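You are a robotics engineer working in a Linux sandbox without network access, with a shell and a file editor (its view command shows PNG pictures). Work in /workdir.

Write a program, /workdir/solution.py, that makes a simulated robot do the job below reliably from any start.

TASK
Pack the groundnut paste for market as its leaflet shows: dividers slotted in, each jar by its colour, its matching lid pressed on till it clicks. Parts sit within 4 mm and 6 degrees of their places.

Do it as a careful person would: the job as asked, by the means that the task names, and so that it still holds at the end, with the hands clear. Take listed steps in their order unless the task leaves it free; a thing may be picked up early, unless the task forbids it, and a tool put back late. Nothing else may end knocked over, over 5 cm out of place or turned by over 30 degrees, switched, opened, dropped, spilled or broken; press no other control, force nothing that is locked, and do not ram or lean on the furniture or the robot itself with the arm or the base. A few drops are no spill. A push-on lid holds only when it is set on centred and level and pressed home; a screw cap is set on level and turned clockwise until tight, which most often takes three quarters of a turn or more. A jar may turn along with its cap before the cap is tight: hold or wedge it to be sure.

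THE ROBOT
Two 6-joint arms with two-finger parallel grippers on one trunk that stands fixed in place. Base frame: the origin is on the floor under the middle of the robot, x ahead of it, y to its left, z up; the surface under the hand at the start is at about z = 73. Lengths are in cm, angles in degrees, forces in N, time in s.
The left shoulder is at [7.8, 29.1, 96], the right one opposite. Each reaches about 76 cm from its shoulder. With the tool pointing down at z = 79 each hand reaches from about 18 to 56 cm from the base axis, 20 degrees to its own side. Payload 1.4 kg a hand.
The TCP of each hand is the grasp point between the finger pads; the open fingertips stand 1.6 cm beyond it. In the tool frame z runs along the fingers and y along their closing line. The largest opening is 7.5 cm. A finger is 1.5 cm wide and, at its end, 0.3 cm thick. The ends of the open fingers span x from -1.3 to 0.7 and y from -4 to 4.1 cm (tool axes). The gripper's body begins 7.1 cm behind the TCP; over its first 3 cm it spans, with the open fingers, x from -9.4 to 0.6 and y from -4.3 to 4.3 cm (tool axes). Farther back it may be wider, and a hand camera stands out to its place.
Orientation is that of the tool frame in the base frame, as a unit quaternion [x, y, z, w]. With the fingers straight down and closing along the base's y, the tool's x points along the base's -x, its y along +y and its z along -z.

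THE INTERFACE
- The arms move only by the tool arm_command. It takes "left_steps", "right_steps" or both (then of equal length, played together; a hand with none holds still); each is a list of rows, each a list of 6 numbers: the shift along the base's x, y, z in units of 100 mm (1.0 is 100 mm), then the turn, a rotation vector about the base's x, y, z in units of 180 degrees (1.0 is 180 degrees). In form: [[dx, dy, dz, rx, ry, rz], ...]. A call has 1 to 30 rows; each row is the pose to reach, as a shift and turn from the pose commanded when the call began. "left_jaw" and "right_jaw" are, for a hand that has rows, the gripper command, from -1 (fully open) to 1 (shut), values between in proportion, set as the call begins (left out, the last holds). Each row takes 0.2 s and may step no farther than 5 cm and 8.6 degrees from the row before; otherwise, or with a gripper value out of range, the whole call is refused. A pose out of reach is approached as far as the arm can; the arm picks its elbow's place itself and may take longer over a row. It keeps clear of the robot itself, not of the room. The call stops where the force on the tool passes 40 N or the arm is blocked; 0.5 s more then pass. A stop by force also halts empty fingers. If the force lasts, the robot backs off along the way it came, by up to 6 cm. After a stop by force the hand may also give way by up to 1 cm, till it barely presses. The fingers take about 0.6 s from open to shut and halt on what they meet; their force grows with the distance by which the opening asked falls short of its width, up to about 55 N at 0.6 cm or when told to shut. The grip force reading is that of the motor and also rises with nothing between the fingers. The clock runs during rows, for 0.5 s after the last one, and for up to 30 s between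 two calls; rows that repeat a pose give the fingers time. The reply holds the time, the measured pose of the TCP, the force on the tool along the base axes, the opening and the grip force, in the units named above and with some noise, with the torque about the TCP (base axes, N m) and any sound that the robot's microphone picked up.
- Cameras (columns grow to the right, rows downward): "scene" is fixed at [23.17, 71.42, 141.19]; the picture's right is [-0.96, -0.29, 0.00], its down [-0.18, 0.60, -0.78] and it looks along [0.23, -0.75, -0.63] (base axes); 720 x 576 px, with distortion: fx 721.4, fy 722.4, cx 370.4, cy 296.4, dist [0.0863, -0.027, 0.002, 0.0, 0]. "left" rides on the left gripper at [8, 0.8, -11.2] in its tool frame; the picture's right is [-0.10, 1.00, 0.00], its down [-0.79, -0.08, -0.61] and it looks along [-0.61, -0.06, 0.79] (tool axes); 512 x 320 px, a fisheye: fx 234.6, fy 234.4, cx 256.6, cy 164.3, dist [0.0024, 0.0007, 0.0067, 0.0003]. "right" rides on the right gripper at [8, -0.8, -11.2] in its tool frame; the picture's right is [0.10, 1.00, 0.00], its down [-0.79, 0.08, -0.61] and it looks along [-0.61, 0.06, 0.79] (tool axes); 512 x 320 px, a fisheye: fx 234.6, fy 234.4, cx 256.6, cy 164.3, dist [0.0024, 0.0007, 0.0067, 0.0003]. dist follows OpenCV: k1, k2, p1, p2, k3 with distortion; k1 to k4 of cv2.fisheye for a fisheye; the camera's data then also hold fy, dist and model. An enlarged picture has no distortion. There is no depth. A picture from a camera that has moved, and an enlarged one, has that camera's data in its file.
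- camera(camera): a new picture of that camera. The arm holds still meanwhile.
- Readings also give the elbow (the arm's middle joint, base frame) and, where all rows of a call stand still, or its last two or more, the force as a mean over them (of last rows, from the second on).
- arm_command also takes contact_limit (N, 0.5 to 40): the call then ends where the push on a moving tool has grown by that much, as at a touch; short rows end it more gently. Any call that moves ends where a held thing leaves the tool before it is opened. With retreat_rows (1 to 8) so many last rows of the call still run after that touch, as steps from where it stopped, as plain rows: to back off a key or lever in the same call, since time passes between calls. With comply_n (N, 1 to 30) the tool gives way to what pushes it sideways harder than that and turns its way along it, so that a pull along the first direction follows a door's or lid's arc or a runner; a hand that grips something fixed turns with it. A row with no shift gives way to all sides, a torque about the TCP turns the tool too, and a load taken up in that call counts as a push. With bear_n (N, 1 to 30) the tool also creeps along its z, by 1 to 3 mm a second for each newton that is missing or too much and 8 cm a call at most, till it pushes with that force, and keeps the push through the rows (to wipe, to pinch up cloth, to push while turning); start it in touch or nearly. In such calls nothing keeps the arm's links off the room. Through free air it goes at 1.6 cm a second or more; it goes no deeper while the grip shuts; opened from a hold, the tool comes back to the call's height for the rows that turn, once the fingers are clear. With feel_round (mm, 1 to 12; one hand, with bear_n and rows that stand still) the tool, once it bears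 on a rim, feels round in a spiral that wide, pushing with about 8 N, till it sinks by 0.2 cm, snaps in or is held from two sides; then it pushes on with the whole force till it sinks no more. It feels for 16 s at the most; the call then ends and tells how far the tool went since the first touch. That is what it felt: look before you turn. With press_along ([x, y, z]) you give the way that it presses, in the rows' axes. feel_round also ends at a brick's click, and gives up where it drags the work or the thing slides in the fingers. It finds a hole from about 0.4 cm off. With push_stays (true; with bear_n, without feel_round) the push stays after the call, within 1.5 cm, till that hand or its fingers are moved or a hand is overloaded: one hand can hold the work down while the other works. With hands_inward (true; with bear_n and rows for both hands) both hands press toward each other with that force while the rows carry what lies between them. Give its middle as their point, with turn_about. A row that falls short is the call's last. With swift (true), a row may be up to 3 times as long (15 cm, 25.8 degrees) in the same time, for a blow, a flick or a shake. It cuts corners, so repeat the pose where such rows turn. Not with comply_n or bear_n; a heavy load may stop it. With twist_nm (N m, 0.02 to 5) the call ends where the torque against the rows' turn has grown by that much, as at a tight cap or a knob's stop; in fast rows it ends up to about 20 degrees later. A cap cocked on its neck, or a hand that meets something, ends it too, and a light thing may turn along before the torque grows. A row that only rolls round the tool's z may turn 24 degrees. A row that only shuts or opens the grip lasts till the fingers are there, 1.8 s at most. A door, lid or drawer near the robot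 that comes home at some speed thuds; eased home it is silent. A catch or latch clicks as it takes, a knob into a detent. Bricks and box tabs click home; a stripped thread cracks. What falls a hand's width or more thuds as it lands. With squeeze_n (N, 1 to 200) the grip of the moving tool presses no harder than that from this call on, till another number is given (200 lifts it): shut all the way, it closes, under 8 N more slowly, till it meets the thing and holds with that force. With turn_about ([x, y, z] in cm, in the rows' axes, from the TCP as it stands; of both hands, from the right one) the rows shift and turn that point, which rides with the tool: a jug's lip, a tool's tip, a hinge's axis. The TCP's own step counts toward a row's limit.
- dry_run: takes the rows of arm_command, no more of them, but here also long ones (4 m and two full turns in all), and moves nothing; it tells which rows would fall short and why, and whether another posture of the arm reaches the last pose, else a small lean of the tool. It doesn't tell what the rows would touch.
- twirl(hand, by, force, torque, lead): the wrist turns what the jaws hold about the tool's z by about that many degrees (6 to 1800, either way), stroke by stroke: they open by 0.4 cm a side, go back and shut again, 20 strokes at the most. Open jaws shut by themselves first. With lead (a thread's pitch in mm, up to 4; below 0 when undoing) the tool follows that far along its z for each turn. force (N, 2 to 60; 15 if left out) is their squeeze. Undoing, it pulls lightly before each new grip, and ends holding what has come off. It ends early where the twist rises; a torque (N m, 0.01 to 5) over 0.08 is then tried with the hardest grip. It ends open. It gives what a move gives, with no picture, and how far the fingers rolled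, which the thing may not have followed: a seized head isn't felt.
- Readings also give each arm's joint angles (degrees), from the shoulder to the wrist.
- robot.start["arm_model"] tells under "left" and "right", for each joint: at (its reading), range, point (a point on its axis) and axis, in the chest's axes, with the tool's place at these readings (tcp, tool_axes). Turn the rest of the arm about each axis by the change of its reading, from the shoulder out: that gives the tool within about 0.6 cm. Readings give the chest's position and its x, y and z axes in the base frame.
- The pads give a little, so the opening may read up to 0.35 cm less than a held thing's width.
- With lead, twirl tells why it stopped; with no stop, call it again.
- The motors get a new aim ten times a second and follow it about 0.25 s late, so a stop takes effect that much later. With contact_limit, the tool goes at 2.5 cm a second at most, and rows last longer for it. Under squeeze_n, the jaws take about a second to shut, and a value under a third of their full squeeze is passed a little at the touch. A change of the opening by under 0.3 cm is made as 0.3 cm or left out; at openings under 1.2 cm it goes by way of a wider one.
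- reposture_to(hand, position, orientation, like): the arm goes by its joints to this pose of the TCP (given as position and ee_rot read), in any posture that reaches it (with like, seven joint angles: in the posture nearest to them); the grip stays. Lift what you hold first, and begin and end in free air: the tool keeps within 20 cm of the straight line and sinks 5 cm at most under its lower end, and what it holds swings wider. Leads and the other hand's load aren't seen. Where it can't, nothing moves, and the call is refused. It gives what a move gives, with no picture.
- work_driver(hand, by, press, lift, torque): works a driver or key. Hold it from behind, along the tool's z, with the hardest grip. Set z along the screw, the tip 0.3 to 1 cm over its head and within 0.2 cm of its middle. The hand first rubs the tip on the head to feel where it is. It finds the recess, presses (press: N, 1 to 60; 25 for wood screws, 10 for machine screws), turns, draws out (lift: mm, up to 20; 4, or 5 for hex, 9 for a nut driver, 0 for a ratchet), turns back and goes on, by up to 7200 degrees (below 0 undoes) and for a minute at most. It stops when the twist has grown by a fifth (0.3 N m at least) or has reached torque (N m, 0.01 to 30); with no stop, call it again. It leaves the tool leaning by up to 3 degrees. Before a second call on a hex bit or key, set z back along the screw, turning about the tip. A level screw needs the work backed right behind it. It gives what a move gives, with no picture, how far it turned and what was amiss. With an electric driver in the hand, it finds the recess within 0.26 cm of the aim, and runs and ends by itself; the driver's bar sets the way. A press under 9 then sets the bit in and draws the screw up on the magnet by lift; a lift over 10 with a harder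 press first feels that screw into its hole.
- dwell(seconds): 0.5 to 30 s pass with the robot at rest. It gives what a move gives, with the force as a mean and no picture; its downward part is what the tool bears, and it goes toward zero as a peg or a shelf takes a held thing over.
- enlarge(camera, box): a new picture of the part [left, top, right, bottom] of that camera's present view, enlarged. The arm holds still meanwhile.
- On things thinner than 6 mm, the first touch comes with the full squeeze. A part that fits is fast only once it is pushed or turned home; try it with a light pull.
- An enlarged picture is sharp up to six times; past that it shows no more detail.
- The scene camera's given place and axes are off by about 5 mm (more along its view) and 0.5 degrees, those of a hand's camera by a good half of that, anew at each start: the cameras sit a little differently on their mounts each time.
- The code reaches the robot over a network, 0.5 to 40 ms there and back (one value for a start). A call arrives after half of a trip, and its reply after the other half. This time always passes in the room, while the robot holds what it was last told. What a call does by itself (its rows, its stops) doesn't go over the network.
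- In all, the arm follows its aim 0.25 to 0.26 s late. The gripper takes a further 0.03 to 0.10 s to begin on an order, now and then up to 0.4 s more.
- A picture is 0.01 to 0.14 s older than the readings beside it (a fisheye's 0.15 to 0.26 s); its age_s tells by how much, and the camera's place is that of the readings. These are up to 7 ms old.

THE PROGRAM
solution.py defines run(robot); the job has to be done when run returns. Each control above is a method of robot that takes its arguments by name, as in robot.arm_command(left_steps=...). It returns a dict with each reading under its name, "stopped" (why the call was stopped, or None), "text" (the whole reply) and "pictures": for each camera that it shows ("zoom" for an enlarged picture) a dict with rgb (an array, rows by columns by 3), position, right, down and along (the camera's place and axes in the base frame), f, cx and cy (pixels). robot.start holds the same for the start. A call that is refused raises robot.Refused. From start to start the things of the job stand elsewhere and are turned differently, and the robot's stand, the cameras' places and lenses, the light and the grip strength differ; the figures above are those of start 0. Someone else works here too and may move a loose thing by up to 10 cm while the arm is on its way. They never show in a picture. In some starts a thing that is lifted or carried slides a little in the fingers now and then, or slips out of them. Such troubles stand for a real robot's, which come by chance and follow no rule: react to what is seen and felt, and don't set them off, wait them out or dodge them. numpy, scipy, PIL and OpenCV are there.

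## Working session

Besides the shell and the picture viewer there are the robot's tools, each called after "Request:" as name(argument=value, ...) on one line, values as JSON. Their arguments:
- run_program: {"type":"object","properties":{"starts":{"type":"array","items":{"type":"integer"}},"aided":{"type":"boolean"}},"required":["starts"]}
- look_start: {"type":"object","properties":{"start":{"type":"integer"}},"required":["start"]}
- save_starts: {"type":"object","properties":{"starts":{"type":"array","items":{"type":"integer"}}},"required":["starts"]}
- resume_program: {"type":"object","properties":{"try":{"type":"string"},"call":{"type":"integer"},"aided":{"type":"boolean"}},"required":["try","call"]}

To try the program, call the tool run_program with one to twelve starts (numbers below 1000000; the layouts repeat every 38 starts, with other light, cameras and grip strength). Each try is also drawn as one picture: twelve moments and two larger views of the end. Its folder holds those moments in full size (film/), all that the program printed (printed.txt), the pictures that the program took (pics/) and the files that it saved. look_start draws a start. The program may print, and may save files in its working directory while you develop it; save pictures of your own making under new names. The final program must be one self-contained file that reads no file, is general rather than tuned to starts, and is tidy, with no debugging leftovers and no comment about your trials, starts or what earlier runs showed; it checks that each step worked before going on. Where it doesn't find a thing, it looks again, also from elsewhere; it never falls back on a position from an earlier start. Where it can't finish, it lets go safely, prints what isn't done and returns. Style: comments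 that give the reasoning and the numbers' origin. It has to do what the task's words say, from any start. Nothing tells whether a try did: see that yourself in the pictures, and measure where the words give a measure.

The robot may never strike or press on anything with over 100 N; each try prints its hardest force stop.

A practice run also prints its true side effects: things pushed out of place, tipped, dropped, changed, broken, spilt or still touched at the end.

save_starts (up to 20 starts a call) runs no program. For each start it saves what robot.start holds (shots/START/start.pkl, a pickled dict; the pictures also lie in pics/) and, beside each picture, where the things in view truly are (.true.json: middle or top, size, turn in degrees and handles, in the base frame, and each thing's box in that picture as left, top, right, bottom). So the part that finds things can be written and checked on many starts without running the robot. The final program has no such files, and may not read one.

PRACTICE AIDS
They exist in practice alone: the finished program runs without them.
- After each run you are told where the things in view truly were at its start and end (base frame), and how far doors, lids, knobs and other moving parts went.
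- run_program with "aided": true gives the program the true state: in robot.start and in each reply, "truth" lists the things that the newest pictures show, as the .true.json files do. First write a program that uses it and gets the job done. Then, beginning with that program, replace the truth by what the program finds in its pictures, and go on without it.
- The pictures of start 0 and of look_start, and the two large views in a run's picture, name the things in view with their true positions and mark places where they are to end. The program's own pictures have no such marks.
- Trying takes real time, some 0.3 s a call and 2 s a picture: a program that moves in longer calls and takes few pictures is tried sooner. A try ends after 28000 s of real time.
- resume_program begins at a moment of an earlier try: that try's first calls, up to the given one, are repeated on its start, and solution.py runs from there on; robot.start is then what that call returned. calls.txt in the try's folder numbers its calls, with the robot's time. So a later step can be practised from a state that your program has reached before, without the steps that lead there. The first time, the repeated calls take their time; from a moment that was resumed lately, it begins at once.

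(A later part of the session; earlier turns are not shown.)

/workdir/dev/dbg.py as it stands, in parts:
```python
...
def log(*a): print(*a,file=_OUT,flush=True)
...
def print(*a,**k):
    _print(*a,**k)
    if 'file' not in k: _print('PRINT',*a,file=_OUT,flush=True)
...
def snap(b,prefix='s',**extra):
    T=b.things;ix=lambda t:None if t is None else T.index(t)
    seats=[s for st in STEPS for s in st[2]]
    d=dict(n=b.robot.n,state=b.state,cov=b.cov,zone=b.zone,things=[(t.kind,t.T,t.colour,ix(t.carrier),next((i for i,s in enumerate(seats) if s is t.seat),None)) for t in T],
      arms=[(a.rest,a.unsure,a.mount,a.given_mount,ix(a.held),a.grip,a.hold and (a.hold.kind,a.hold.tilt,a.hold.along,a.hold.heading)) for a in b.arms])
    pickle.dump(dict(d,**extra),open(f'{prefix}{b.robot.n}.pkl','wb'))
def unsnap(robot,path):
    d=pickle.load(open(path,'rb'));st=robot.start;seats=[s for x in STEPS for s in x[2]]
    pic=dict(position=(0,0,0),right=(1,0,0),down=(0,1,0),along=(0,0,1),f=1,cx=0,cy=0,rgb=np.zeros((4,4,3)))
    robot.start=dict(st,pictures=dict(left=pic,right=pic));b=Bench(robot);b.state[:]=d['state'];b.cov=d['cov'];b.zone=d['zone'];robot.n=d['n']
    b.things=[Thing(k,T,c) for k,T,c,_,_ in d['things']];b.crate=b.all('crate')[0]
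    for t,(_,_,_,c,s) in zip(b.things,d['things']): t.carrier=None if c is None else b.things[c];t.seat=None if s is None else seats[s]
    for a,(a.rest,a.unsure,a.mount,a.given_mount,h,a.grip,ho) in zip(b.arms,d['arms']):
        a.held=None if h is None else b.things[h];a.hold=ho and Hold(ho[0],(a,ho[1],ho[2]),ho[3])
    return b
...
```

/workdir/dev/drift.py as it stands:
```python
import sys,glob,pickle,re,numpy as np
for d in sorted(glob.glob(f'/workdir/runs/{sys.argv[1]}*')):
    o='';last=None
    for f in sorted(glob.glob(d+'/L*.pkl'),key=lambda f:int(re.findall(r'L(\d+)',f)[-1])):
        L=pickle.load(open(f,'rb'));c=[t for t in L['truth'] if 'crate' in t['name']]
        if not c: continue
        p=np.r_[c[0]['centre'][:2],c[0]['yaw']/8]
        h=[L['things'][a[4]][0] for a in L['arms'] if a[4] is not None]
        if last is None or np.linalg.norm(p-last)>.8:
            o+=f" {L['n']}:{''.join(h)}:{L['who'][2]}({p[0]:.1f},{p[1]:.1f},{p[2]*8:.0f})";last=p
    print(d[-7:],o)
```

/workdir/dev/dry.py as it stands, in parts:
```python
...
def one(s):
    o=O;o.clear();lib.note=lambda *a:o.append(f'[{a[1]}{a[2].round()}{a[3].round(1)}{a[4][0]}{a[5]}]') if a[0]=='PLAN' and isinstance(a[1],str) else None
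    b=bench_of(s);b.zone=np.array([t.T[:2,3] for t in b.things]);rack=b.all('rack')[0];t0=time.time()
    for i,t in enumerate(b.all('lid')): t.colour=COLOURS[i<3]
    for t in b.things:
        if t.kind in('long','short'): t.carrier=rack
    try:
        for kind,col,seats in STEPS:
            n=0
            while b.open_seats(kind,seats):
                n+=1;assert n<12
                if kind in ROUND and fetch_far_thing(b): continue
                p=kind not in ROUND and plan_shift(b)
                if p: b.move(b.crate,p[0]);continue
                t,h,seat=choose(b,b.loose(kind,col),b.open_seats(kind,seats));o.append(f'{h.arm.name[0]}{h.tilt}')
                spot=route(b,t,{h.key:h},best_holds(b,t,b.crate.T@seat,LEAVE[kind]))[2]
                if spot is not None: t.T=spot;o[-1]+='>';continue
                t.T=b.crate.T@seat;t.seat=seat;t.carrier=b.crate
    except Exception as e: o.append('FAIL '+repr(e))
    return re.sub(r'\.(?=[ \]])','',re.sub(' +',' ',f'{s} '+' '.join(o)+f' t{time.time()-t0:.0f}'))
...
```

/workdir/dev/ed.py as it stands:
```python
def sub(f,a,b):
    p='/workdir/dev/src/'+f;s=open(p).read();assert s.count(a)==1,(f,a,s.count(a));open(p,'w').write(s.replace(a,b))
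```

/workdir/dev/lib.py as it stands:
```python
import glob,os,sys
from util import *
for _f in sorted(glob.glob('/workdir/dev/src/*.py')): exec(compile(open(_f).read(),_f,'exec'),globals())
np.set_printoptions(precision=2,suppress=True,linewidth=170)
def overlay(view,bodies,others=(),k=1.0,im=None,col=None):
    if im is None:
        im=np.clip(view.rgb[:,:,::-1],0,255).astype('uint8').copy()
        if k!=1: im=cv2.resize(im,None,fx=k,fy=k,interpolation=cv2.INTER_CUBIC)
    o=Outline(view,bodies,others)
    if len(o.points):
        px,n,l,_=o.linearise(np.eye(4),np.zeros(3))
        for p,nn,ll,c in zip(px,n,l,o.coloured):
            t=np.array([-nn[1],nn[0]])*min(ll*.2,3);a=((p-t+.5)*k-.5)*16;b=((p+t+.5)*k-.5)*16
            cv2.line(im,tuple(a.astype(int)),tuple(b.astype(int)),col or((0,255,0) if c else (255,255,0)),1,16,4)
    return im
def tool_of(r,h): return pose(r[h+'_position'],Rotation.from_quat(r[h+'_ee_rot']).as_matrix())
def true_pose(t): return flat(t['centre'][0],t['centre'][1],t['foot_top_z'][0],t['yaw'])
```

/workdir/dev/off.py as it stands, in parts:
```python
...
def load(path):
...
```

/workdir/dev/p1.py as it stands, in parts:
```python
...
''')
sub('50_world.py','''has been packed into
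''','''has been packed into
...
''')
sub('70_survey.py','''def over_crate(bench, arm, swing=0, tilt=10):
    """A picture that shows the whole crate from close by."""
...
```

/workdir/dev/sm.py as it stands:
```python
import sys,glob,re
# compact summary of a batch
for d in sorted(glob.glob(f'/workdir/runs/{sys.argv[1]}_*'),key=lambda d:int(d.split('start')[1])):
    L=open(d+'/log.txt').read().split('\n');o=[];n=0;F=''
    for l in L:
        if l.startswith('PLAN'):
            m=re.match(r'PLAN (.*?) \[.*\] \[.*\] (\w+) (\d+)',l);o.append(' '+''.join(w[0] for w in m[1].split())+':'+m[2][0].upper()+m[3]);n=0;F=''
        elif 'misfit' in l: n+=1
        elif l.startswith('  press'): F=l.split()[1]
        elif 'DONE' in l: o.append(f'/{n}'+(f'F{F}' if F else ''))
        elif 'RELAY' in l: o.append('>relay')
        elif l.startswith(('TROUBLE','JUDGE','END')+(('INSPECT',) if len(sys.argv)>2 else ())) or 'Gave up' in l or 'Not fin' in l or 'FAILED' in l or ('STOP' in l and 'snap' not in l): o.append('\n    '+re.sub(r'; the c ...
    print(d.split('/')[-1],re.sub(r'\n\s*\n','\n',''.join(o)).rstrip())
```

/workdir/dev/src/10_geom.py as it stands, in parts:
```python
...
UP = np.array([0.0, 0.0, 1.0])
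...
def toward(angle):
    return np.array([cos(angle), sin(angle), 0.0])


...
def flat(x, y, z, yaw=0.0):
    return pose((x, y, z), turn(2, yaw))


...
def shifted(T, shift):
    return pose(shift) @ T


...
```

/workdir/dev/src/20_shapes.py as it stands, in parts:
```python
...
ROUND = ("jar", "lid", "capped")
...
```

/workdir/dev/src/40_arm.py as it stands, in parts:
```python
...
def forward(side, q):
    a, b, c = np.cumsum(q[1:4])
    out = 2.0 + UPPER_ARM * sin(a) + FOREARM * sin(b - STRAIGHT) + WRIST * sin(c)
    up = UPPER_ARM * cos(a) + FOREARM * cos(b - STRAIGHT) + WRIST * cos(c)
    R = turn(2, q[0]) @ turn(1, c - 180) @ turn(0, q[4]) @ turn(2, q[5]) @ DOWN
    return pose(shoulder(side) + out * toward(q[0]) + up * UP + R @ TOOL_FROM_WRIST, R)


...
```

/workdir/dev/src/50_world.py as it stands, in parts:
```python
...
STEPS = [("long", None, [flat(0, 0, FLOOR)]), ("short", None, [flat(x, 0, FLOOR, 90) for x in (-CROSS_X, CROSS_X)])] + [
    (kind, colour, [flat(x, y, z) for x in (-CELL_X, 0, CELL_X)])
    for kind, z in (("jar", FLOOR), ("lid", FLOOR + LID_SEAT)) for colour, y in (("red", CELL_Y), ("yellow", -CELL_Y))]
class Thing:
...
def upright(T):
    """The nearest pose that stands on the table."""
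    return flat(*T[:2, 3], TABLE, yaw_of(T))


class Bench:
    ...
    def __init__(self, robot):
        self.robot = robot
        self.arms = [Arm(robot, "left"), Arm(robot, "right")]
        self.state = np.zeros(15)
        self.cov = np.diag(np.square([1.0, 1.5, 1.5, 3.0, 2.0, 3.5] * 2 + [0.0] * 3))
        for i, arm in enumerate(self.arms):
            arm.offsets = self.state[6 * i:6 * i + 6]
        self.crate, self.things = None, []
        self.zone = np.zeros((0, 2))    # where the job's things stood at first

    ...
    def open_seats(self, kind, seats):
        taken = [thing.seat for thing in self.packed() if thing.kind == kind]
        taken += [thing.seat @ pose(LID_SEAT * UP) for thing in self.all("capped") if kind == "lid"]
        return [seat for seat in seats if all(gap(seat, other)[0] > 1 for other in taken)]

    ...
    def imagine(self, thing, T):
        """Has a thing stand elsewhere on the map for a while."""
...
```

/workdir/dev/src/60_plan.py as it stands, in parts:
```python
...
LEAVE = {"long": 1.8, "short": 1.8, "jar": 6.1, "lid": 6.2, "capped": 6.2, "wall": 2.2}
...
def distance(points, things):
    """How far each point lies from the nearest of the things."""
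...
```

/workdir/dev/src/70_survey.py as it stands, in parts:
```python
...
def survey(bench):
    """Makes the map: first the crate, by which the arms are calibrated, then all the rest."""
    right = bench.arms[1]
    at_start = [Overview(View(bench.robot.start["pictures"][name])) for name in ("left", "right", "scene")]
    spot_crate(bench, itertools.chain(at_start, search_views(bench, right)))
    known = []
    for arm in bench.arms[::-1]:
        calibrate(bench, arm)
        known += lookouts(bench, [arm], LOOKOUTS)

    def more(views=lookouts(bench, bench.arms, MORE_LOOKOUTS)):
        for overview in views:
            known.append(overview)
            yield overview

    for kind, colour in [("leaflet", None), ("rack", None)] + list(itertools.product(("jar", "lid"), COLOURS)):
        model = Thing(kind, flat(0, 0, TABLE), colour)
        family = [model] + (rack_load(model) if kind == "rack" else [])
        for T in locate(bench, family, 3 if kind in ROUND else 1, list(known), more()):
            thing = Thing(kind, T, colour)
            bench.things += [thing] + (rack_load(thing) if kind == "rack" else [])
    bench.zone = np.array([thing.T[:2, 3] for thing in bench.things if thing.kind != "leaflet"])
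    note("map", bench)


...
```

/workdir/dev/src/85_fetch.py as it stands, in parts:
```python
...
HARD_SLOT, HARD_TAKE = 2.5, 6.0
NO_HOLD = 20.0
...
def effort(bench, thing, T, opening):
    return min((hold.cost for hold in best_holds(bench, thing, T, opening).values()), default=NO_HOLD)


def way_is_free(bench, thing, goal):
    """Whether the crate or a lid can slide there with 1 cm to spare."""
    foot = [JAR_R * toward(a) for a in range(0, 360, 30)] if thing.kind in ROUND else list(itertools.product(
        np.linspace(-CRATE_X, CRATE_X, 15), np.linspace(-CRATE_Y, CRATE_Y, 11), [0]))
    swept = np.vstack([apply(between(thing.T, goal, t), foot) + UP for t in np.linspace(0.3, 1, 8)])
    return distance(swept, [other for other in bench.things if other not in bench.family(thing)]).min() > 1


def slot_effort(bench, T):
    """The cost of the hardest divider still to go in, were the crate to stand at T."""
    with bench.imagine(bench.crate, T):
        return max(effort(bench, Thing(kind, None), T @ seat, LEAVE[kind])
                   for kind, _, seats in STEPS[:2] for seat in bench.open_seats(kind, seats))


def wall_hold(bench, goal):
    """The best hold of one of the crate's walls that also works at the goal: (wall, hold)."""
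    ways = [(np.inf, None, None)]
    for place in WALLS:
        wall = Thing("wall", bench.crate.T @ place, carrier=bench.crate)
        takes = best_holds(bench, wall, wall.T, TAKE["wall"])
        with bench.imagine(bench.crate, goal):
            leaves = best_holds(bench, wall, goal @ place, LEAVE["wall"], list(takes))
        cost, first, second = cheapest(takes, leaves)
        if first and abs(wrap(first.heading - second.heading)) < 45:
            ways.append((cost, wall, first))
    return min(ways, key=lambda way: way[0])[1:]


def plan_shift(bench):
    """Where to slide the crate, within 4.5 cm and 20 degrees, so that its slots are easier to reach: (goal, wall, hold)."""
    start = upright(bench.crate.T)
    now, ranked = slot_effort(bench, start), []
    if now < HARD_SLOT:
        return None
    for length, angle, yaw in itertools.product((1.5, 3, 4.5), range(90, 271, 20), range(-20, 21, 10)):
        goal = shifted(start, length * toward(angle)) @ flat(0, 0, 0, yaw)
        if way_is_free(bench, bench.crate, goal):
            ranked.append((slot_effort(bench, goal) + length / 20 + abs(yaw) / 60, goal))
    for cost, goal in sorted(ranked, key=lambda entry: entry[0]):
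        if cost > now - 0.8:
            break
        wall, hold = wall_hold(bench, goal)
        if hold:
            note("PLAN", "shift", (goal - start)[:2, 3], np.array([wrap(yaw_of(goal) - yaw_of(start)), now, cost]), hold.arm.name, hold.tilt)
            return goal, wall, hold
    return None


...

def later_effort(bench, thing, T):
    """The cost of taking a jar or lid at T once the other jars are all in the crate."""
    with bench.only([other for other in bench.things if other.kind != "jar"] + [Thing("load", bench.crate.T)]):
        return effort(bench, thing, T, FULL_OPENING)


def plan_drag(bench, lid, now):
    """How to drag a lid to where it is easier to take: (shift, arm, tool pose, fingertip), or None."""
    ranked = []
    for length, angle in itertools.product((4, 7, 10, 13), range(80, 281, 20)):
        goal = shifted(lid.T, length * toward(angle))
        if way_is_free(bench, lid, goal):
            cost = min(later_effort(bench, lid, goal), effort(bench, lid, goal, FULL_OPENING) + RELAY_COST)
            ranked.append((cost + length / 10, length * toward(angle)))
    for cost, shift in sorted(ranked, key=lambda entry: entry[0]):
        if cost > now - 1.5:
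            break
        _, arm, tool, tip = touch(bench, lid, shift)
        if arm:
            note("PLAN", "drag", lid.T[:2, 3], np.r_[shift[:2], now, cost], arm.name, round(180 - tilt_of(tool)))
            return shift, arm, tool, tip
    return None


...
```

```bash
cd /workdir/dev && python3 - <<'E'
from ed import sub
s=open('src/85_fetch.py').read()
a=s.index('def later_effort');b=s.index('def plan_drag');f=s[a:b];s=s[:a]+s[b:]
s=s.replace('def way_is_free',f+'def way_is_free')
a=s.index('def slot_effort');b=s.index('def wall_hold')
s=s[:a]+'''def crate_effort(bench, T, barred):
    """How badly the crate would stand at T: for the hardest divider still to go in, and for the things right behind it."""
    with bench.imagine(bench.crate, T):
        cost = max(effort(bench, Thing(kind, None), T @ seat, LEAVE[kind])
                   for kind, _, seats in STEPS[:2] for seat in bench.open_seats(kind, seats))
        return cost + sum(0.5 * min(10, later_effort(bench, thing, thing.T)) - 0.4 * behind(bench, thing) for thing in barred)


def behind(bench, thing):
    return distance(thing.T[None, :3, 3] + UP, [bench.crate])[0]


'''+s[b:]
a=s.index('def plan_shift');b=s.index('    for cost, goal in sorted(ranked')
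s=s[:a]+'''def plan_shift(bench):
    """Where to slide the crate, within 4.5 cm and 20 degrees of where it stood at first: (goal, wall, hold), or None."""
    start, ranked = upright(bench.crate.T), []
    barred = [thing for thing in bench.things if thing.kind in ROUND and behind(bench, thing) < 9
              and later_effort(bench, thing, thing.T) == NO_HOLD]
    now = crate_effort(bench, start, barred)
    if now < HARD_SLOT and not barred:
        return None
    for length, angle, yaw in itertools.product((1.5, 3, 4.5), range(90, 271, 20), range(-20, 21, 10)):
        goal = shifted(bench.home, length * toward(angle)) @ flat(0, 0, 0, yaw)
        if way_is_free(bench, bench.crate, goal):
            ranked.append((crate_effort(bench, goal, barred) + length / 20 + abs(yaw) / 60, goal))
'''+s[b:]
open('src/85_fetch.py','w').write(s)
sub('50_world.py','''        self.zone =''','''        self.home = None                # where the crate stood at first
        self.zone =''')
sub('70_survey.py','''    bench.zone = np''','''    bench.home = upright(bench.crate.T)
    bench.zone = np''')
E
sed -i "s/rack=b.all('rack')\[0\];/rack=b.all('rack')[0];b.home=b.crate.T;/" dry.py; sed -i "s/b.zone=d\['zone'\];robot.n/b.zone=d['zone'];b.home=d.get('home');robot.n/; s/zone=b.zone,/zone=b.zone,home=b.home,/" dbg.py
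./mk.sh dbg.py; export OMP_NUM_THREADS=1; time python3 dry.py 13 15 18 24 25 26 31 33
```

```text
13 [shift[-4 -2][-10 3.2 -0.4]l12] r19 l12 r19 [drag[70 -7][-7.7 -6.4 7.2 2.1]r46] l19 l26 l37 l53> l19 l12 l37 l26 r32 r26 r45> l12 r26 r12 t36
15 [shift[-3 1][-20 20 2.7]l19] l19 r37 r26 l12> l37> r37 r26 l19 l49 l32 l19 r37 r26 r19 r49 r41 r32 t31
18 [shift[-2 2][10 3.6 1.5]l19] l19 l12 l12 [fetch[68 10][2.9 6.8]l45]> [drag[ 75 -24][-9.4 3.4 8 2.1]r46] [drag[68 -2][-12.2 -4.4 6.2 1.9]r40] l32 l19 l19 l26 l19 l19 r37 l26 r19> l19 r26 r32 r12> l12 t39
24 [shift[-3 -2][-20 4.5 1.9]l19] l19 r32 r26 [drag[ 77 -18][-7 0 20 3.6]r51] l41 l32 l19 l45 l32 l19 r32 l26 r26 r49 r12> l37 l19 t31
25 [shift[-3 3][20 20 2.1]r12] r26 l32 l26 l45 l41 l32 l49 l26 l19 r45 r32 r19 r26> l32 r32 r19 t28
26 [shift[-3 -2][-10 24.9 5.1]l19] r41 l26 l26 [drag[75 -3][-5 -8.7 20 4.5]r56] l41 l37 l26> r37 l19 l26 l61> r26 l37 r49 r37 r45> l26 r37 r26 t34
31 [shift[-4 -1][0 4.8 1.9]l12] l19 l19 l12 [drag[70 2][ -6.5 -11.3 20 2.5]r56] l32 l19 l26 l37 l12 l19 r32 r19> l26 l19 r19 r26 r41 t34
33 [shift[-4 2][10 4.7 1.3]l19] l26 l26 l12 [drag[ 77 -16][-9.4 -3.4 20 4.1]r51] l37 l26 l19 l41 l19 l19 r45 l32 r12> l26 r32 r37 l19 t27
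real	2m12.018s
user	4m18.798s
sys	0m0.172s
```

Request:
run_program(starts=[24,26,31,15], aided=true)

```text
start 24: the program ran to its end; ended at 738 s after 340 calls; force stops 0; side effects: pc rack tipped; pc rack on the floor; picture: runs/030_start24/film.png
truly, at the start (base frame, cm): market crate middle [59.5, 4.3, 75.3], turned 161.0 degrees; long divider middle [40.5, 7.9, 75.6], turned -79.0 degrees; short divider middle [32.2, 6.3, 75.6], turned -79.0 degrees; short divider middle [36.3, 7.1, 75.6], turned -79.0 degrees; smooth paste jar middle [65.6, 24.5, 76.1], turned -103.0 degrees; smooth paste jar middle [54.5, 31.9, 76.1], turned -85.0 degrees; smooth paste jar middle [42.6, 23.1, 76.1], turned -71.0 degrees; crunchy paste jar middle [66.3, 33.1, 76.1], turned -162.0 degrees; crunchy paste jar middle [54.3, 19.3, 76.1], turned -7.0 degrees; crunchy paste jar middle [44.1, 32.8, 76.1], turned -66.0 degrees; jar lid middle [77.4, -18.4, 73.8], turned -131.0 degrees; jar lid middle [52.5, -11.5, 73.8], turned -8.0 degrees; jar lid middle [46.5, -23.4, 73.8], turned 159.0 degrees; jar lid middle [64.1, -13.2, 73.8], turned 42.0 degrees; jar lid middle [59.8, -22.2, 73.8], turned -21.0 degrees; jar lid middle [42.8, -11.1, 73.8], turned 100.0 degrees
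truly, at the end (base frame, cm): market crate middle [43.3, 3.7, 75.3], turned 163.0 degrees; long divider middle [43.2, 3.7, 75.6], turned -17.0 degrees; short divider middle [41.6, 4.9, 77.4], turned -148.0 degrees; short divider middle [18.8, 7.3, 4.9], turned -64.0 degrees; smooth paste jar middle [65.6, 24.5, 76.1], turned -103.0 degrees; smooth paste jar middle [54.5, 31.9, 76.1], turned -85.0 degrees; smooth paste jar middle [42.6, 23.1, 76.1], turned -71.0 degrees; crunchy paste jar middle [66.3, 33.1, 76.1], turned -162.0 degrees; crunchy paste jar middle [55.2, 23.0, 76.1], turned 5.0 degrees; crunchy paste jar middle [44.1, 32.8, 76.1], turned -66.0 degrees; jar lid middle [77.4, -18.4, 73.8], turned -131.0 degrees; jar lid middle [52.8, -11.2, 73.8], turned -8.0 degrees; jar lid middle [46.5, -23.4, 73.8], turned 159.0 degrees; jar lid middle [64.1, -13.2, 73.8], turned 42.0 degrees; jar lid middle [59.8, -22.2, 73.8], turned -21.0 degrees; jar lid middle [42.8, -11.1, 73.8], turned 100.0 degrees
Trouble: the right arm was stopped: stopped in row 20 (right hand): the arm was blocked; the commanded pose is now the measured one.
Trouble: no hold of the short divider reaches its place.
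Trouble: no hold of the short divider reaches its place.
Trouble: no hold of the short divider reaches its place.
Trouble: no hold of the short divider reaches its place.
Trouble: no hold of the short divider reaches its place.
Trouble: no hold of the short divider reaches its place.
Trouble: no hold of the short divider reaches its place.
Gave up on the step of the short dividers. Not done: short dividers, red jars, yellow jars, red lids, yellow lids

start 26: the program crashed; ended at 967 s after 453 calls; force stops 0; side effects: none; picture: runs/030_start26/film.png
truly, at the start (base frame, cm): market crate middle [61.5, 6.5, 75.3], turned -90.0 degrees; long divider middle [48.4, 5.7, 75.6], turned -97.0 degrees; short divider middle [40.1, 6.7, 75.6], turned -97.0 degrees; short divider middle [44.3, 6.2, 75.6], turned -97.0 degrees; smooth paste jar middle [75.5, 12.2, 76.1], turned -71.0 degrees; smooth paste jar middle [56.9, 29.6, 76.1], turned -80.0 degrees; smooth paste jar middle [41.1, 23.3, 76.1], turned 37.0 degrees; crunchy paste jar middle [70.9, 28.3, 76.1], turned 150.0 degrees; crunchy paste jar middle [60.4, 22.0, 76.1], turned 92.0 degrees; crunchy paste jar middle [40.4, 33.3, 76.1], turned 86.0 degrees; jar lid middle [70.6, -20.4, 73.8], turned -146.0 degrees; jar lid middle [63.0, -11.6, 73.8], turned -10.0 degrees; jar lid middle [45.0, -24.3, 73.8], turned 77.0 degrees; jar lid middle [75.0, -2.7, 73.8], turned 90.0 degrees; jar lid middle [56.7, -24.2, 73.8], turned 68.0 degrees; jar lid middle [50.5, -10.0, 73.8], turned -50.0 degrees
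truly, at the end (base frame, cm): market crate middle [56.1, 5.7, 75.3], turned -98.0 degrees; long divider middle [56.0, 5.7, 75.6], turned -98.0 degrees; short divider middle [55.6, 2.4, 75.6], turned -8.0 degrees; short divider middle [56.6, 9.0, 75.6], turned -9.0 degrees; smooth paste jar middle [75.5, 12.2, 76.1], turned -71.0 degrees; smooth paste jar middle [56.9, 29.6, 76.1], turned -80.0 degrees; smooth paste jar middle [41.1, 23.3, 76.1], turned 37.0 degrees; crunchy paste jar middle [70.9, 28.3, 76.1], turned 150.0 degrees; crunchy paste jar middle [60.5, 11.7, 76.9], turned 82.0 degrees; crunchy paste jar middle [59.1, 4.9, 76.9], turned 5.0 degrees; jar lid middle [70.6, -20.4, 73.8], turned -146.0 degrees; jar lid middle [63.0, -11.6, 73.8], turned -10.0 degrees; jar lid middle [45.0, -24.3, 73.8], turned 77.0 degrees; jar lid middle [76.4, -2.1, 73.8], turned 91.0 degrees; jar lid middle [56.7, -24.2, 73.8], turned 68.0 degrees; jar lid middle [50.5, -10.0, 73.8], turned -50.0 degrees
re it was.
Trouble: the crate is not where it was.
Trouble: the right arm was stopped: stopped in row 15 (right hand): the arm was blocked; the commanded pose is now the measured one.
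Trouble: the right arm was stopped: stopped in row 7 (right hand): the arm was blocked (hand on something outside); the commanded pose is now the measured one.
Trouble: the left arm was stopped: stopped in row 12 (left hand): the arm was blocked (hand on the other arm); the commanded pose is now the measured one.
Trouble: the left arm was stopped: stopped in row 10 (left hand): the arm was blocked (hand on the other arm); the commanded pose is now the measured one.
Trouble: the left arm was stopped: stopped in row 9 (left hand): the arm was blocked (hand on the other arm); the commanded pose is now the measured one.
Trouble: the left arm was stopped: stopped in row 9 (left hand): the arm was blocked (hand on the other arm); the commanded pose is now the measured one.
Trouble: the left arm was stopped: stopped in row 9 (left hand): the arm was blocked (hand on the other arm); the commanded pose is now the measured one.
Trouble: the left arm was stopped: stopped in row 8 (left hand): the arm was blocked (hand on the other arm); the commanded pose is now the measured one.
Gave up on the step of the red jars. Not done: red jars, yellow jars, red lids, yellow lids
Traceback (most recent call last):
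  File "solution.py", line 2274, in run
    judge(robot)
    ~~~~~^^^^^^^
  File "solution.py", line 2267, in judge
    log('JUDGE',n,o);park(a)
                     ~~~~^^^
  File "solution.py", line 1271, in park
    travel(arm, goal)
    ~~~~~~^^^^^^^^^^^
  File "solution.py", line 1257, in travel
    arm.glide(poses + [goal], **options)
    ~~~~~~~~~^^^^^^^^^^^^^^^^^^^^^^^^^^^
  File "solution.py", line 870, in glide
    self.play(path + path[-1:], **options)
    ~~~~~~~~~^^^^^^^^^^^^^^^^^^^^^^^^^^^^^
  File "solution.py", line 2201, in _p
    try:_play(self,path,opening,**o)
        ~~~~~^^^^^^^^^^^^^^^^^^^^^^^
  File "solution.py", line 852, in play
    raise Trouble(f"the {self.name} arm was stopped: {self.reply['stopped']}")
<run_path>.Trouble: the right arm was stopped: stopped in row 14 (right hand): the arm was blocked; the commanded pose is now the measured one

start 31: the program ran to its end; ended at 1518 s after 733 calls; force stops 0; side effects: none; picture: runs/030_start31/film.png
truly, at the start (base frame, cm): market crate middle [56.5, 6.5, 75.3], turned -90.0 degrees; long divider middle [39.4, 6.0, 75.6], turned -91.0 degrees; short divider middle [31.0, 6.2, 75.6], turned -91.0 degrees; short divider middle [35.2, 6.1, 75.6], turned -91.0 degrees; smooth paste jar middle [67.2, 23.6, 76.1], turned -102.0 degrees; smooth paste jar middle [50.8, 32.3, 76.1], turned 35.0 degrees; smooth paste jar middle [43.0, 22.0, 76.1], turned -62.0 degrees; crunchy paste jar middle [60.0, 32.5, 76.1], turned -99.0 degrees; crunchy paste jar middle [54.8, 22.2, 76.1], turned -78.0 degrees; crunchy paste jar middle [36.2, 31.2, 76.1], turned 70.0 degrees; jar lid middle [69.0, -14.5, 73.8], turned 74.0 degrees; jar lid middle [53.9, -9.6, 73.8],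 turned 23.0 degrees; jar lid middle [42.4, -18.7, 73.8], turned 33.0 degrees; jar lid middle [69.5, 1.7, 73.8], turned 6.0 degrees; jar lid middle [60.3, -23.6, 73.8], turned -19.0 degrees; jar lid middle [35.0, -9.3, 73.8], turned 1.0 degrees
truly, at the end (base frame, cm): market crate middle [49.0, 7.7, 75.3], turned -107.0 degrees; long divider middle [49.0, 7.8, 75.6], turned -107.0 degrees; short divider middle [48.0, 4.6, 75.6], turned -17.0 degrees; short divider middle [49.9, 10.9, 75.6], turned -17.0 degrees; smooth paste jar middle [47.8, 15.3, 76.9], turned -154.0 degrees; smooth paste jar middle [43.8, 2.7, 76.9], turned -23.0 degrees; smooth paste jar middle [45.7, 8.6, 76.9], turned -78.0 degrees; crunchy paste jar middle [54.0, 13.0, 76.9], turned -84.0 degrees; crunchy paste jar middle [52.3, 6.7, 76.9], turned -95.0 degrees; crunchy paste jar middle [50.3, 0.6, 76.9], turned 5.0 degrees; jar lid middle [69.0, -14.5, 73.8], turned 74.0 degrees; jar lid middle [53.9, -9.6, 73.8], turned 23.0 degrees; jar lid middle [42.4, -18.7, 73.8], turned 33.0 degrees; jar lid middle [63.8, -2.3, 75.7], turned -51.0 degrees; jar lid middle [60.3, -23.6, 73.8], turned -19.0 degrees; jar lid middle [54.0, 13.0, 79.6], turned 15.0 degrees
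Trouble: the red lid is not where it was.
Trouble: the red lid needs another hold.
Trouble: the red lid is not where it was.
Trouble: the red lid is not where it was.
Trouble: the red lid is not where it was.
Trouble: the red lid is not where it was.
Trouble: the red lid is not where it was.
Trouble: the red lid is not where it was.
Trouble: the red lid is not where it was.
Gave up on the step of the red lids. Not done: red lids, yellow lids

start 15: the program ran to its end; ended at 2273 s after 1166 calls; force stops 0; side effects: none; picture: runs/030_start15/film.png
truly, at the start (base frame, cm): market crate middle [61.0, -0.6, 75.3], turned 174.0 degrees; long divider middle [41.5, 2.0, 75.6], turned -75.0 degrees; short divider middle [33.4, -0.2, 75.6], turned -75.0 degrees; short divider middle [37.5, 0.9, 75.6], turned -75.0 degrees; smooth paste jar middle [63.2, 16.4, 76.1], turned -128.0 degrees; smooth paste jar middle [53.9, 26.9, 76.1], turned -80.0 degrees; smooth paste jar middle [42.0, 18.5, 76.1], turned -86.0 degrees; crunchy paste jar middle [67.0, 28.1, 76.1], turned -33.0 degrees; crunchy paste jar middle [54.3, 16.0, 76.1], turned -101.0 degrees; crunchy paste jar middle [40.4, 27.0, 76.1], turned -73.0 degrees; jar lid middle [71.4, -28.6, 73.8], turned -129.0 degrees; jar lid middle [54.4, -20.0, 73.8], turned 23.0 degrees; jar lid middle [40.3, -25.1, 73.8], turned 40.0 degrees; jar lid middle [63.3, -19.9, 73.8], turned 12.0 degrees; jar lid middle [54.4, -29.8, 73.8], turned 14.0 degrees; jar lid middle [43.9, -12.6, 73.8], turned -3.0 degrees
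truly, at the end (base frame, cm): market crate middle [55.4, -2.5, 75.3], turned 153.0 degrees; long divider middle [55.4, -2.6, 75.6], turned -27.0 degrees; short divider middle [58.4, -4.0, 75.6], turned -117.0 degrees; short divider middle [52.4, -1.0, 75.6], turned -117.0 degrees; smooth paste jar middle [57.0, 0.5, 76.9], turned -129.0 degrees; smooth paste jar middle [51.1, 3.4, 76.9], turned -151.0 degrees; smooth paste jar middle [62.9, -2.5, 76.9], turned -119.0 degrees; crunchy paste jar middle [53.9, -5.5, 76.9], turned -83.0 degrees; crunchy paste jar middle [48.1, -2.5, 76.9], turned -133.0 degrees; crunchy paste jar middle [59.8, -8.4, 76.9], turned -119.0 degrees; jar lid middle [62.9, -2.5, 79.6], turned -105.0 degrees; jar lid middle [57.0, 0.5, 79.6], turned 32.0 degrees; jar lid middle [51.1, 3.4, 79.6], turned 88.0 degrees; jar lid middle [53.9, -5.5, 79.6], turned 29.0 degrees; jar lid middle [59.8, -8.4, 79.6], turned 143.0 degrees; jar lid middle [48.1, -2.5, 79.6], turned 59.0 degrees
Trouble: the crate is not where it was.
The crate is packed.
```

```bash
cd /workdir/dev && sed -i "s/m=re.match(r'PLAN (.\*?) \\\\\[.\*\\\\\] \\\\\[.\*\\\\\] (\\\\w+) (\\\\d+)',l)/m=re.match(r'PLAN (.*?) \\\\[.*\\\\] \\\\[.*\\\\] (\\\\w+) (\\\\d+)',l)/" sm.py; python3 sm.py 030 | cut -c1-200 | uniq; python3 drift.py 030 | cut -c1-900; grep -h -A14 'PLAN drag' ../runs/030_start26/log.txt ../runs/030_start31/log.txt | grep -v PRINT | cut -c1-150 | head -40
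```

```text
030_start15  s:R19/0 ld:L26/15 sd:R32/13 sd:R19/6 rj:L32>relay rj:R49/5 rj:R19/6 rj:L19/7 yj:L12>relay yj:R41/8 yj:L32/9 yj:L19/7 rl:R32/14F27 rl:R26/7F27 rl:R19/7F20 yl:R41/11F20 yl:R32
    TROUBLE the crate is not where it was cap 1801 centre 1767 finish 1687 sight_crate 1028 call 876
    yl:R26/8F27 f:R41/4 f:R32/3 f:R41/3 f:L19/5 f:R12/2 f:R32/2
    JUDGE 15  l1/-0 s1/-0 s1/-0 j1/0 j1/0 j1/0 j1/0 j1/0 j0/0 l1/-0 l1/-0 l1/-0 l1/-0 l0/-0 l1/-0
    END calls 1166 clock 2273.4 real 2059 cpu 232
030_start24  s:L19/0 ld:L19/5 sd:R41
    SOUND/STOP  stopped in row 20 right hand: the arm was blocked 695.4 call 325
    TROUBLE the right arm was stopped: stopped in row 20 right hand: the arm was blocked lower 1660 ease 884 _p 2201 play 852 call 325
    TROUBLE no hold of the short divider reaches its place <genexpr> 2115 advance 2074 deliver 2035 route 1217 call 326
    TROUBLE no hold of the short divider reaches its place <genexpr> 2115 advance 2074 deliver 2035 route 1217 call 327
    TROUBLE no hold of the short divider reaches its place <genexpr> 2115 advance 2074 deliver 2035 route 1217 call 328
    TROUBLE no hold of the short divider reaches its place <genexpr> 2115 advance 2074 deliver 2035 route 1217 call 329
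    TROUBLE no hold of the short divider reaches its place <genexpr> 2115 advance 2074 deliver 2035 route 1217 call 330
    TROUBLE no hold of the short divider reaches its place <genexpr> 2115 advance 2074 deliver 2035 route 1217 call 331
    SOUND/STOP heard: thud thud None 718.9 call 332
    TROUBLE no hold of the short divider reaches its place <genexpr> 2115 advance 2074 deliver 2035 route 1217 call 332
    PRINT Gave up on the step of the short dividers. Not done: short dividers red jars yellow jars red lids yellow lids
    SOUND/STOP  stopped in row 6 right hand: the force on the tool changed by as much as was asked; the commanded pose now lies on the rows line as far along as the tool got 
    JUDGE 2  l1/-0 s15/18!
    END calls 340 clock 737.9 real 822 cpu 101
030_start26  s:L26/0 ld:R45
    TROUBLE the long divider needs another hold <genexpr> 2115 advance 2082 take 1554 grip 1521 call 84
    ld:R53
    TROUBLE the crate is not where it was deliver 2041 slot_in 1732 look 1634 sight_crate 1028 call 137
    TROUBLE the crate is not where it was deliver 2041 slot_in 1732 look 1634 sight_crate 1028 call 180
    TROUBLE the crate is not where it was deliver 2041 slot_in 1732 look 1634 sight_crate 1028 call 221
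   /23 sd:L26/6 sd:L26/6 d:R56
    SOUND/STOP  stopped in row 15 right hand: the arm was blocked 710.2 call 353
    TROUBLE the right arm was stopped: stopped in row 15 right hand: the arm was blocked drag 1956 bear 901 _p 2201 play 852 call 353
    d:R51
    SOUND/STOP  stopped in row 7 right hand: the arm was blocked hand on something outside 743.9 call 362
    TROUBLE the right arm was stopped: stopped in row 7 right hand: the arm was blocked hand on something outside drag 1956 bear 901 _p 2201 play 852 call 362
    rj:L32/5 rj:L37/6 rj:L49
    SOUND/STOP  stopped in row 12 left hand: the arm was blocked hand on the other arm 912.3 call 439
    TROUBLE the left arm was stopped: stopped in row 12 left hand: the arm was blocked hand on the other arm travel 1257 glide 870 _p 2201 play 852 call 439
    rj:L49
    SOUND/STOP  stopped in row 10 left hand: the arm was blocked hand on the other arm 919.9 call 440
    TROUBLE the left arm was stopped: stopped in row 10 left hand: the arm was blocked hand on the other arm travel 1257 glide 870 _p 2201 play 852 call 440
    rj:L49
    SOUND/STOP  stopped in row 9 left hand: the arm was blocked hand on the other arm 927.4 call 441
    TROUBLE the left arm was stopped: stopped in row 9 left hand: the arm was blocked hand on the other arm travel 1257 glide 870 _p 2201 play 852 call 441
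    rj:L49
    SOUND/STOP  stopped in row 9 left hand: the arm was blocked hand on the other arm 935.1 call 442
    TROUBLE the left arm was stopped: stopped in row 9 left hand: the arm was blocked hand on the other arm travel 1257 glide 870 _p 2201 play 852 call 442
    rj:L49
    SOUND/STOP  stopped in row 9 left hand: the arm was blocked hand on the other arm 945.7 call 445
    TROUBLE the left arm was stopped: stopped in row 9 left hand: the arm was blocked hand on the other arm travel 1257 glide 870 _p 2201 play 852 call 445
    rj:L49
    SOUND/STOP  stopped in row 8 left hand: the arm was blocked hand on the other arm 956.2 call 448
    TROUBLE the left arm was stopped: stopped in row 8 left hand: the arm was blocked hand on the other arm travel 1257 glide 870 _p 2201 play 852 call 448
    PRINT Gave up on the step of the red jars. Not done: red jars yellow jars red lids yellow lids
    JUDGE 5  l1/-0 s1/-0 s1/-0 j2/0 j4/0!
    SOUND/STOP  stopped in row 14 right hand: the arm was blocked 967.0 call 453
030_start31  s:L12/0 ld:R19/7 sd:L12/6 sd:L12/9 d:R51/0 d:R46
    TROUBLE the red lid is not where it was advance 2080 fetch_far_thing 1986 drag 1963 sight 1047 call 230
    rj:L26/5 rj:L19/6 rj:L26/5 yj:L37/5 yj:L12/5 yj:L12/5 rl:R45
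    TROUBLE the red lid needs another hold <genexpr> 2115 advance 2082 take 1554 grip 1521 call 502
    d:R46/0 d:R46/0 d:R46/0 rl:L19/9F20 rl:R41
    TROUBLE the red lid is not where it was take 1554 grip 1525 look 1508 sight 1047 call 599
    rl:R45
    TROUBLE the red lid is not where it was take 1554 grip 1513 look 1508 sight 1047 call 621
    rl:R45
    TROUBLE the red lid is not where it was take 1554 grip 1513 look 1508 sight 1047 call 642
    rl:R45
    TROUBLE the red lid is not where it was take 1554 grip 1513 look 1508 sight 1047 call 663
    rl:R45
    TROUBLE the red lid is not where it was take 1554 grip 1513 look 1508 sight 1047 call 683
    rl:R45
    TROUBLE the red lid is not where it was take 1554 grip 1525 look 1508 sight 1047 call 707
    rl:R45
    TROUBLE the red lid is not where it was take 1554 grip 1513 look 1508 sight 1047 call 728
    PRINT Gave up on the step of the red lids. Not done: red lids yellow lids
    JUDGE 10  l1/-0 s1/-0 s1/-0 j3/0 j4/0 j2/0 j1/0 j1/0 j2/0 l1/-0
    END calls 733 clock 1517.6 real 1217 cpu 198
start15  51::shift_far_crate(61.0,-0.6,174) 67::advance(58.1,-3.5,156) 116:long:slot_in(57.4,-3.0,155) 188:short:slot_in(56.3,-3.0,154) 929:lid:cap(55.6,-2.7,152)
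start24  50::shift_far_crate(59.5,4.3,161) 64::advance(57.5,3.7,153) 129:short:<genexpr>(58.4,4.5,155) 132:short:<genexpr>(59.7,4.8,155) 135:short:<genexpr>(61.0,5.3,157) 142:short:hover(59.3,4.7,156) 146:short:hover(58.5,4.6,155) 155:short:<genexpr>(59.3,5.5,160) 170:short:hover(57.6,5.2,161) 174:short:hover(56.2,4.9,160) 177:short:hover(55.1,4.9,159) 186:short:<genexpr>(55.9,5.5,160) 189:short:<genexpr>(57.1,6.2,160) 196:short:hover(56.0,6.1,159) 205:short:hover(55.1,6.1,158) 211:short:<genexpr>(56.1,6.8,160) 214:short:<genexpr>(56.9,7.4,160) 221:short:slot_in(55.9,7.7,160) 230:short:slot_in(56.7,8.2,163) 251:short:hover(55.8,8.1,162) 263:short:slot_in(56.6,8.7,163) 299:short:slot_in(56.8,9.5,164) 312:short:hover(57.3,10.5,168) 318:short:hover(57.8,11.1,172) 324:short:hover(58.4,12.0,175)
start26  61::shift_far_crate(61.5,6.5,-90) 79::advance(58.9,6.2,-98) 180:long:deliver(58.0,6.0,-97) 249:long:recover(57.3,5.5,-97) 337:short:<genexpr>(56.5,5.6,-98)
start31  56::shift_far_crate(56.5,6.5,-90) 71::advance(52.5,7.2,-108) 113:long:deliver(51.9,6.6,-109) 156::deliver(51.0,6.8,-108) 279:jar:deliver(50.2,7.3,-108) 414:jar:deliver(49.4,7.6,-106)
PLAN drag [74.52 -4.57] [-5.   -8.66 20.    3.96] right 56 call 345
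    [128] red lid score 0.89 n 55 z 1.2 [-0.06  0.01  0.    1.18 -0.3  -0.02]
  SOUND/STOP [] stopped in row 15 (right hand): the arm was blocked; the commanded pose is now the measured one 710.2 call 353
TROUBLE the right arm was stopped: stopped in row 15 (right hand): the arm was blocked; the commanded pose is now the measured one [('drag', 1956), ('
PLAN drag [75.7  -4.88] [-5.   -8.66 20.    4.65] right 51 call 355
    [129] red lid score 0.91 n 61 z 1.1 [-0.02 -0.07  0.    0.98  0.2   0.18]
  SOUND/STOP [] stopped in row 7 (right hand): the arm was blocked (hand on something outside); the commanded pose is now the measured one 743.9 call 
TROUBLE the right arm was stopped: stopped in row 7 (right hand): the arm was blocked (hand on something outside); the commanded pose is now the measu
PLAN red jar [61.91 20.53] [-6.6  3.3] left 32 0.0 -10 3.0 call 364
    [130] red jar score 0.54 n 146 z 0.6 [ 0.2  -0.03  0.   -0.08 -0.22 -0.1 ]
    [131] red jar score 0.62 n 148 z 1.3 [ 0.13  0.01  0.    0.65 -0.76  0.05]
    [132] yellow jar score 0.56 n 121 z 1.0 [ 0.21  0.33  0.    0.03 -0.19 -0.  ]
    [133] red jar score 0.56 n 144 z 0.6 [ 0.11 -0.08  0.    0.12  0.11  0.01]
    [134] red jar score 0.64 n 149 z 0.2 [ 0.07  0.01  0.    0.02 -0.02 -0.01]
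  take miss [-0.05 -0.02  0.02]
  grip 5.22
    [135] held red jar score 0.65 n 118 z 0.3 [ 0.   -0.12  0.    0.01  0.   -0.01]
    [136] crate0 score 0.87 n 499 z 1.0 [ 0.22  0.28 -0.85 -0.13  0.07  0.01]
--
PLAN drag [69.51  0.45] [ -6.5  -11.26  20.     2.38] right 51 call 203
    [77] red lid score 0.87 n 54 z 1.1 [ 0.02 -0.04  0.    0.69  0.6   0.19]
    [78] red lid score 0.94 n 66 z 4.7 [ 0.11 -0.05  0.    4.15  9.45 -0.13]
  DONE [67.85 -0.76]
PLAN drag [67.85 -0.76] [ -6.5  -11.26  20.     1.74] right 46 call 217
    [79] red lid score 0.88 n 56 z 0.3 [ 0.01 -0.04  0.   -0.22  0.01  0.08]
    [80] red lid score 0.18 n 16 z 4.3 [-0.03  0.02  0.    4.12  8.03  0.78]
TROUBLE the red lid is not where it was [('advance', 2080), ('fetch_far_thing', 1986), ('drag', 1963), ('sight', 1047)] call 230
  places red lid 4.0x4(35,-10) 2.9x3(67,-1) 1.4x2(59,-23)
PLAN red jar [61.24 31.46] [-6.6  3.3] left 26 0.0 2 3.1 call 245
    [81] red jar score 0.60 n 164 z 1.4 [ 0.35  0.19  0.    0.05  0.8  -0.21]
    [82] red jar score 0.63 n 115 z 1.4 [ 0.25  0.04  0.   -0.07  0.55 -0.31]
    [83] yellow jar score 0.71 n 35 z 0.5 [-0.03 -0.04  0.    0.23  0.35 -0.03]
    [84] yellow jar score 0.62 n 133 z 1.6 [ 0.06 -0.12  0.    0.44  0.95 -0.25]
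    [85] red jar score 0.59 n 149 z 1.0 [ 0.11  0.03  0.    0.09 -0.28  0.01]
    [86] red jar score 0.63 n 123 z 0.7 [ 0.08  0.21  0.   -0.02 -0.09 -0.01]
  take miss [ 0.52 -0.    0.36]
    [87] red jar score 0.61 n 130 z 0.8 [ 0.02  0.07  0.   -0.02  0.16  0.01]
--
PLAN drag [67.43 -0.46] [ -6.5  -11.26  20.     1.74] right 46 call 504
    [196] red lid score 0.85 n 50 z 0.4 [-0.   -0.04  0.    0.12 -0.16  0.13]
```

View /workdir/runs/030_start24/film.png

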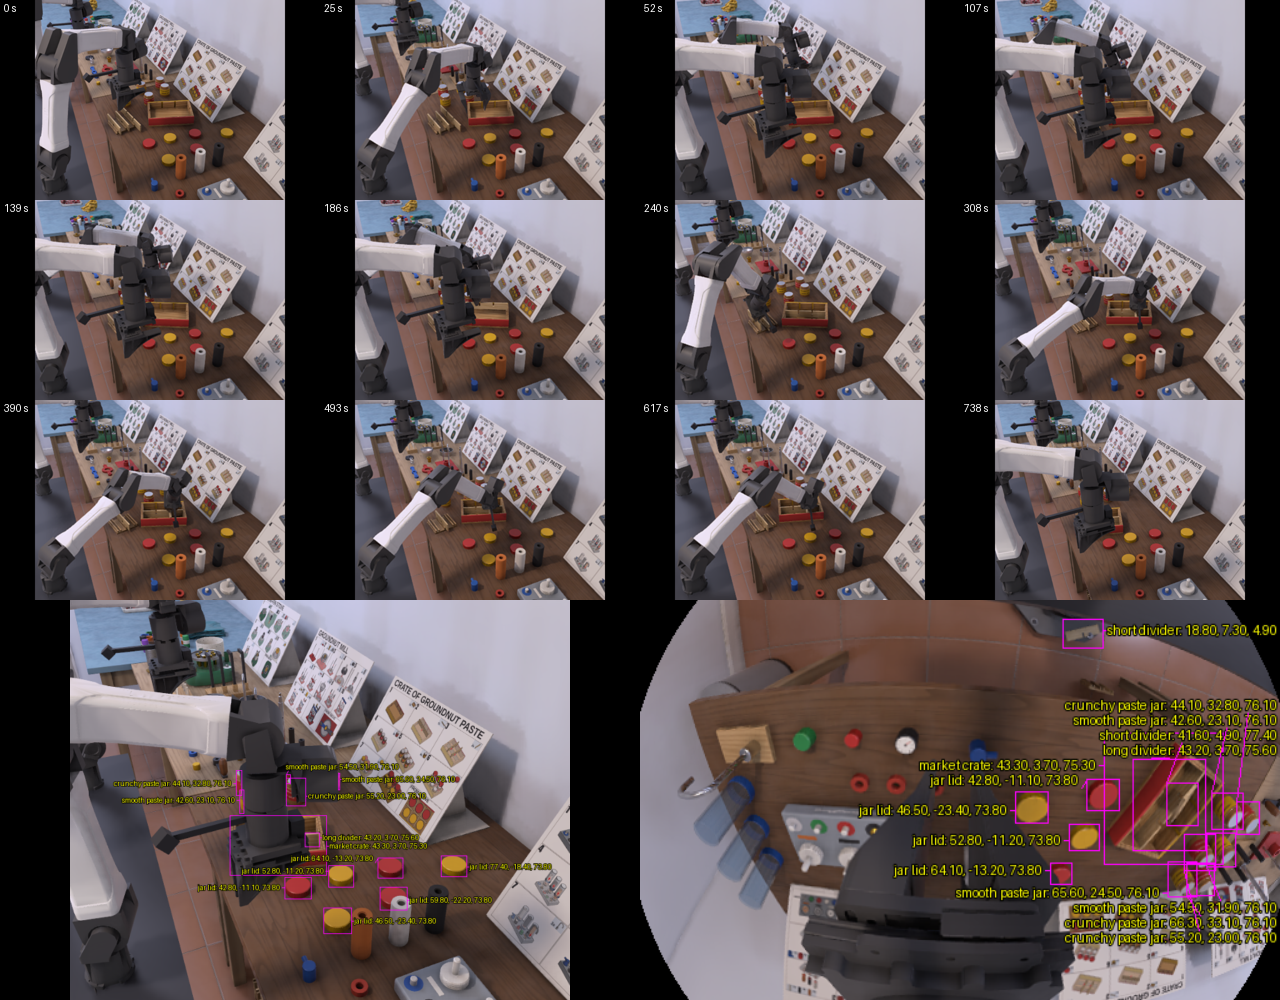

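```bash
cd /workdir/dev && cat > jl.py <<'E'
from lib import *
import pickle
# jl.py run t0 t1 : the calls' readings between two clock times
L=pickle.load(open(f'/workdir/runs/{sys.argv[1]}/log.pkl','rb'))
np.set_printoptions(precision=1)
for s,rest,q,F,M,t,n,h in L:
    if float(sys.argv[2])<=t<=float(sys.argv[3]): print('LR'[s<0],t,n,'q',q.round().astype(int),'d',rest-q,forward(s,q)[:3,3],np.round(F).astype(int))
E
ls ../runs/030_start26/*.pkl | grep -c log.pkl; python3 jl.py 030_start24 690 738; grep -E '^(203|21[0-7]) ' ../runs/030_start31/calls.txt | tr '\n' ' '
```

```text
0
R 690.0 1 q [27 77 43  8 46 31] d [-0.1  0.5  0.3  0.6  0.4 -0.6] [59.9  9.4 79.5] [-10  -5   4]
R 695.4 19 q [27 90 14 26 52 35] d [0. 0. 0. 0. 0. 0.] [60.  10.2 80.4] [-2 -1  1]
R 699.5 17 q [27 82 27 30 52 35] d [ 0.  -0.4 -1.4  2.2 -0.2 -0.3] [57.2  8.8 79.7] [-6 -2  1]
R 702.9 14 q [27 82 25 42 52 35] d [-0.1 -0.9  0.9  0.6 -0.3 -0.3] [54.5  7.6 79.9] [5 2 0]
R 706.3 14 q [27 80 27 50 53 35] d [-0.   0.3 -0.8  2.3 -0.7 -0.2] [51.8  6.5 79.8] [-5 -2  1]
R 709.4 13 q [27 81 25 60 55 35] d [ 0.1 -0.5  1.2  1.1 -1.4  0.2] [49.3  5.4 79.8] [1 1 1]
R 712.6 13 q [27 82 24 69 56 35] d [ 0.2 -1.3  2.1 -0.1 -1.8  0. ] [46.5  4.2 79.8] [8 2 2]
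R 715.7 13 q [27 83 23 78 57 35] d [ 0.  -2.7  2.5 -0.1 -0.8 -0.1] [43.5  2.8 79.6] [-3 -2  0]
R 718.9 13 q [27 84 24 86 57 36] d [-0.1 -2.8  2.4 -1.4 -0.2 -0.3] [41.1  1.7 80.2] [ 2  0 -1]
R 720.6 14 q [26 84 24 85 58 36] d [0. 0. 0. 0. 0. 0.] [41.2  1.9 80. ] [8 3 0]
R 721.9 3 q [27 84 23 86 58 35] d [-0.  -0.2  1.2 -1.   0.6  0.3] [41.2  1.8 80.2] [-4 -2  1]
R 724.6 11 q [27 85 22 88 56 35] d [-0.1 -1.5  4.4 -3.   1.3  0.1] [40.8  1.4 79.5] [-1 -1  1]
R 730.1 24 q [-17  -3 103  82  -1  17] d [-0.2 -1.4  0.5 -0.7  0.2  1. ] [ 25.6 -37.4 100.2] [ 5 -2  3]
R 733.7 15 q [ 41  23  71  86   0 -40] d [ 0.4  0.1 -0.4 -0.8 -0.4 -0.2] [ 29.5  -5.5 100.5] [-6 -6 -4]
R 734.4 1 q [ 41  23  71  86   0 -41] d [ 0.4 -0.1 -0.3 -1.  -0.5  0. ] [ 29.4  -5.5 100.5] [-5 -7 -5]
R 737.9 15 q [-17  -4 103  82  -1  16] d [-0.5 -0.5 -0.4 -0.3  0.8  1.7] [ 25.3 -37.4 100.2] [0 1 0]
203 402.1 s enlarge 210 434.3 s arm_command 211 440.8 s arm_command 212 447.4 s arm_command 213 449.9 s arm_command 214 455.2 s arm_command 215 456.7 s arm_command 216 457.4 s arm_command 217 457.4 s enlarge 
```

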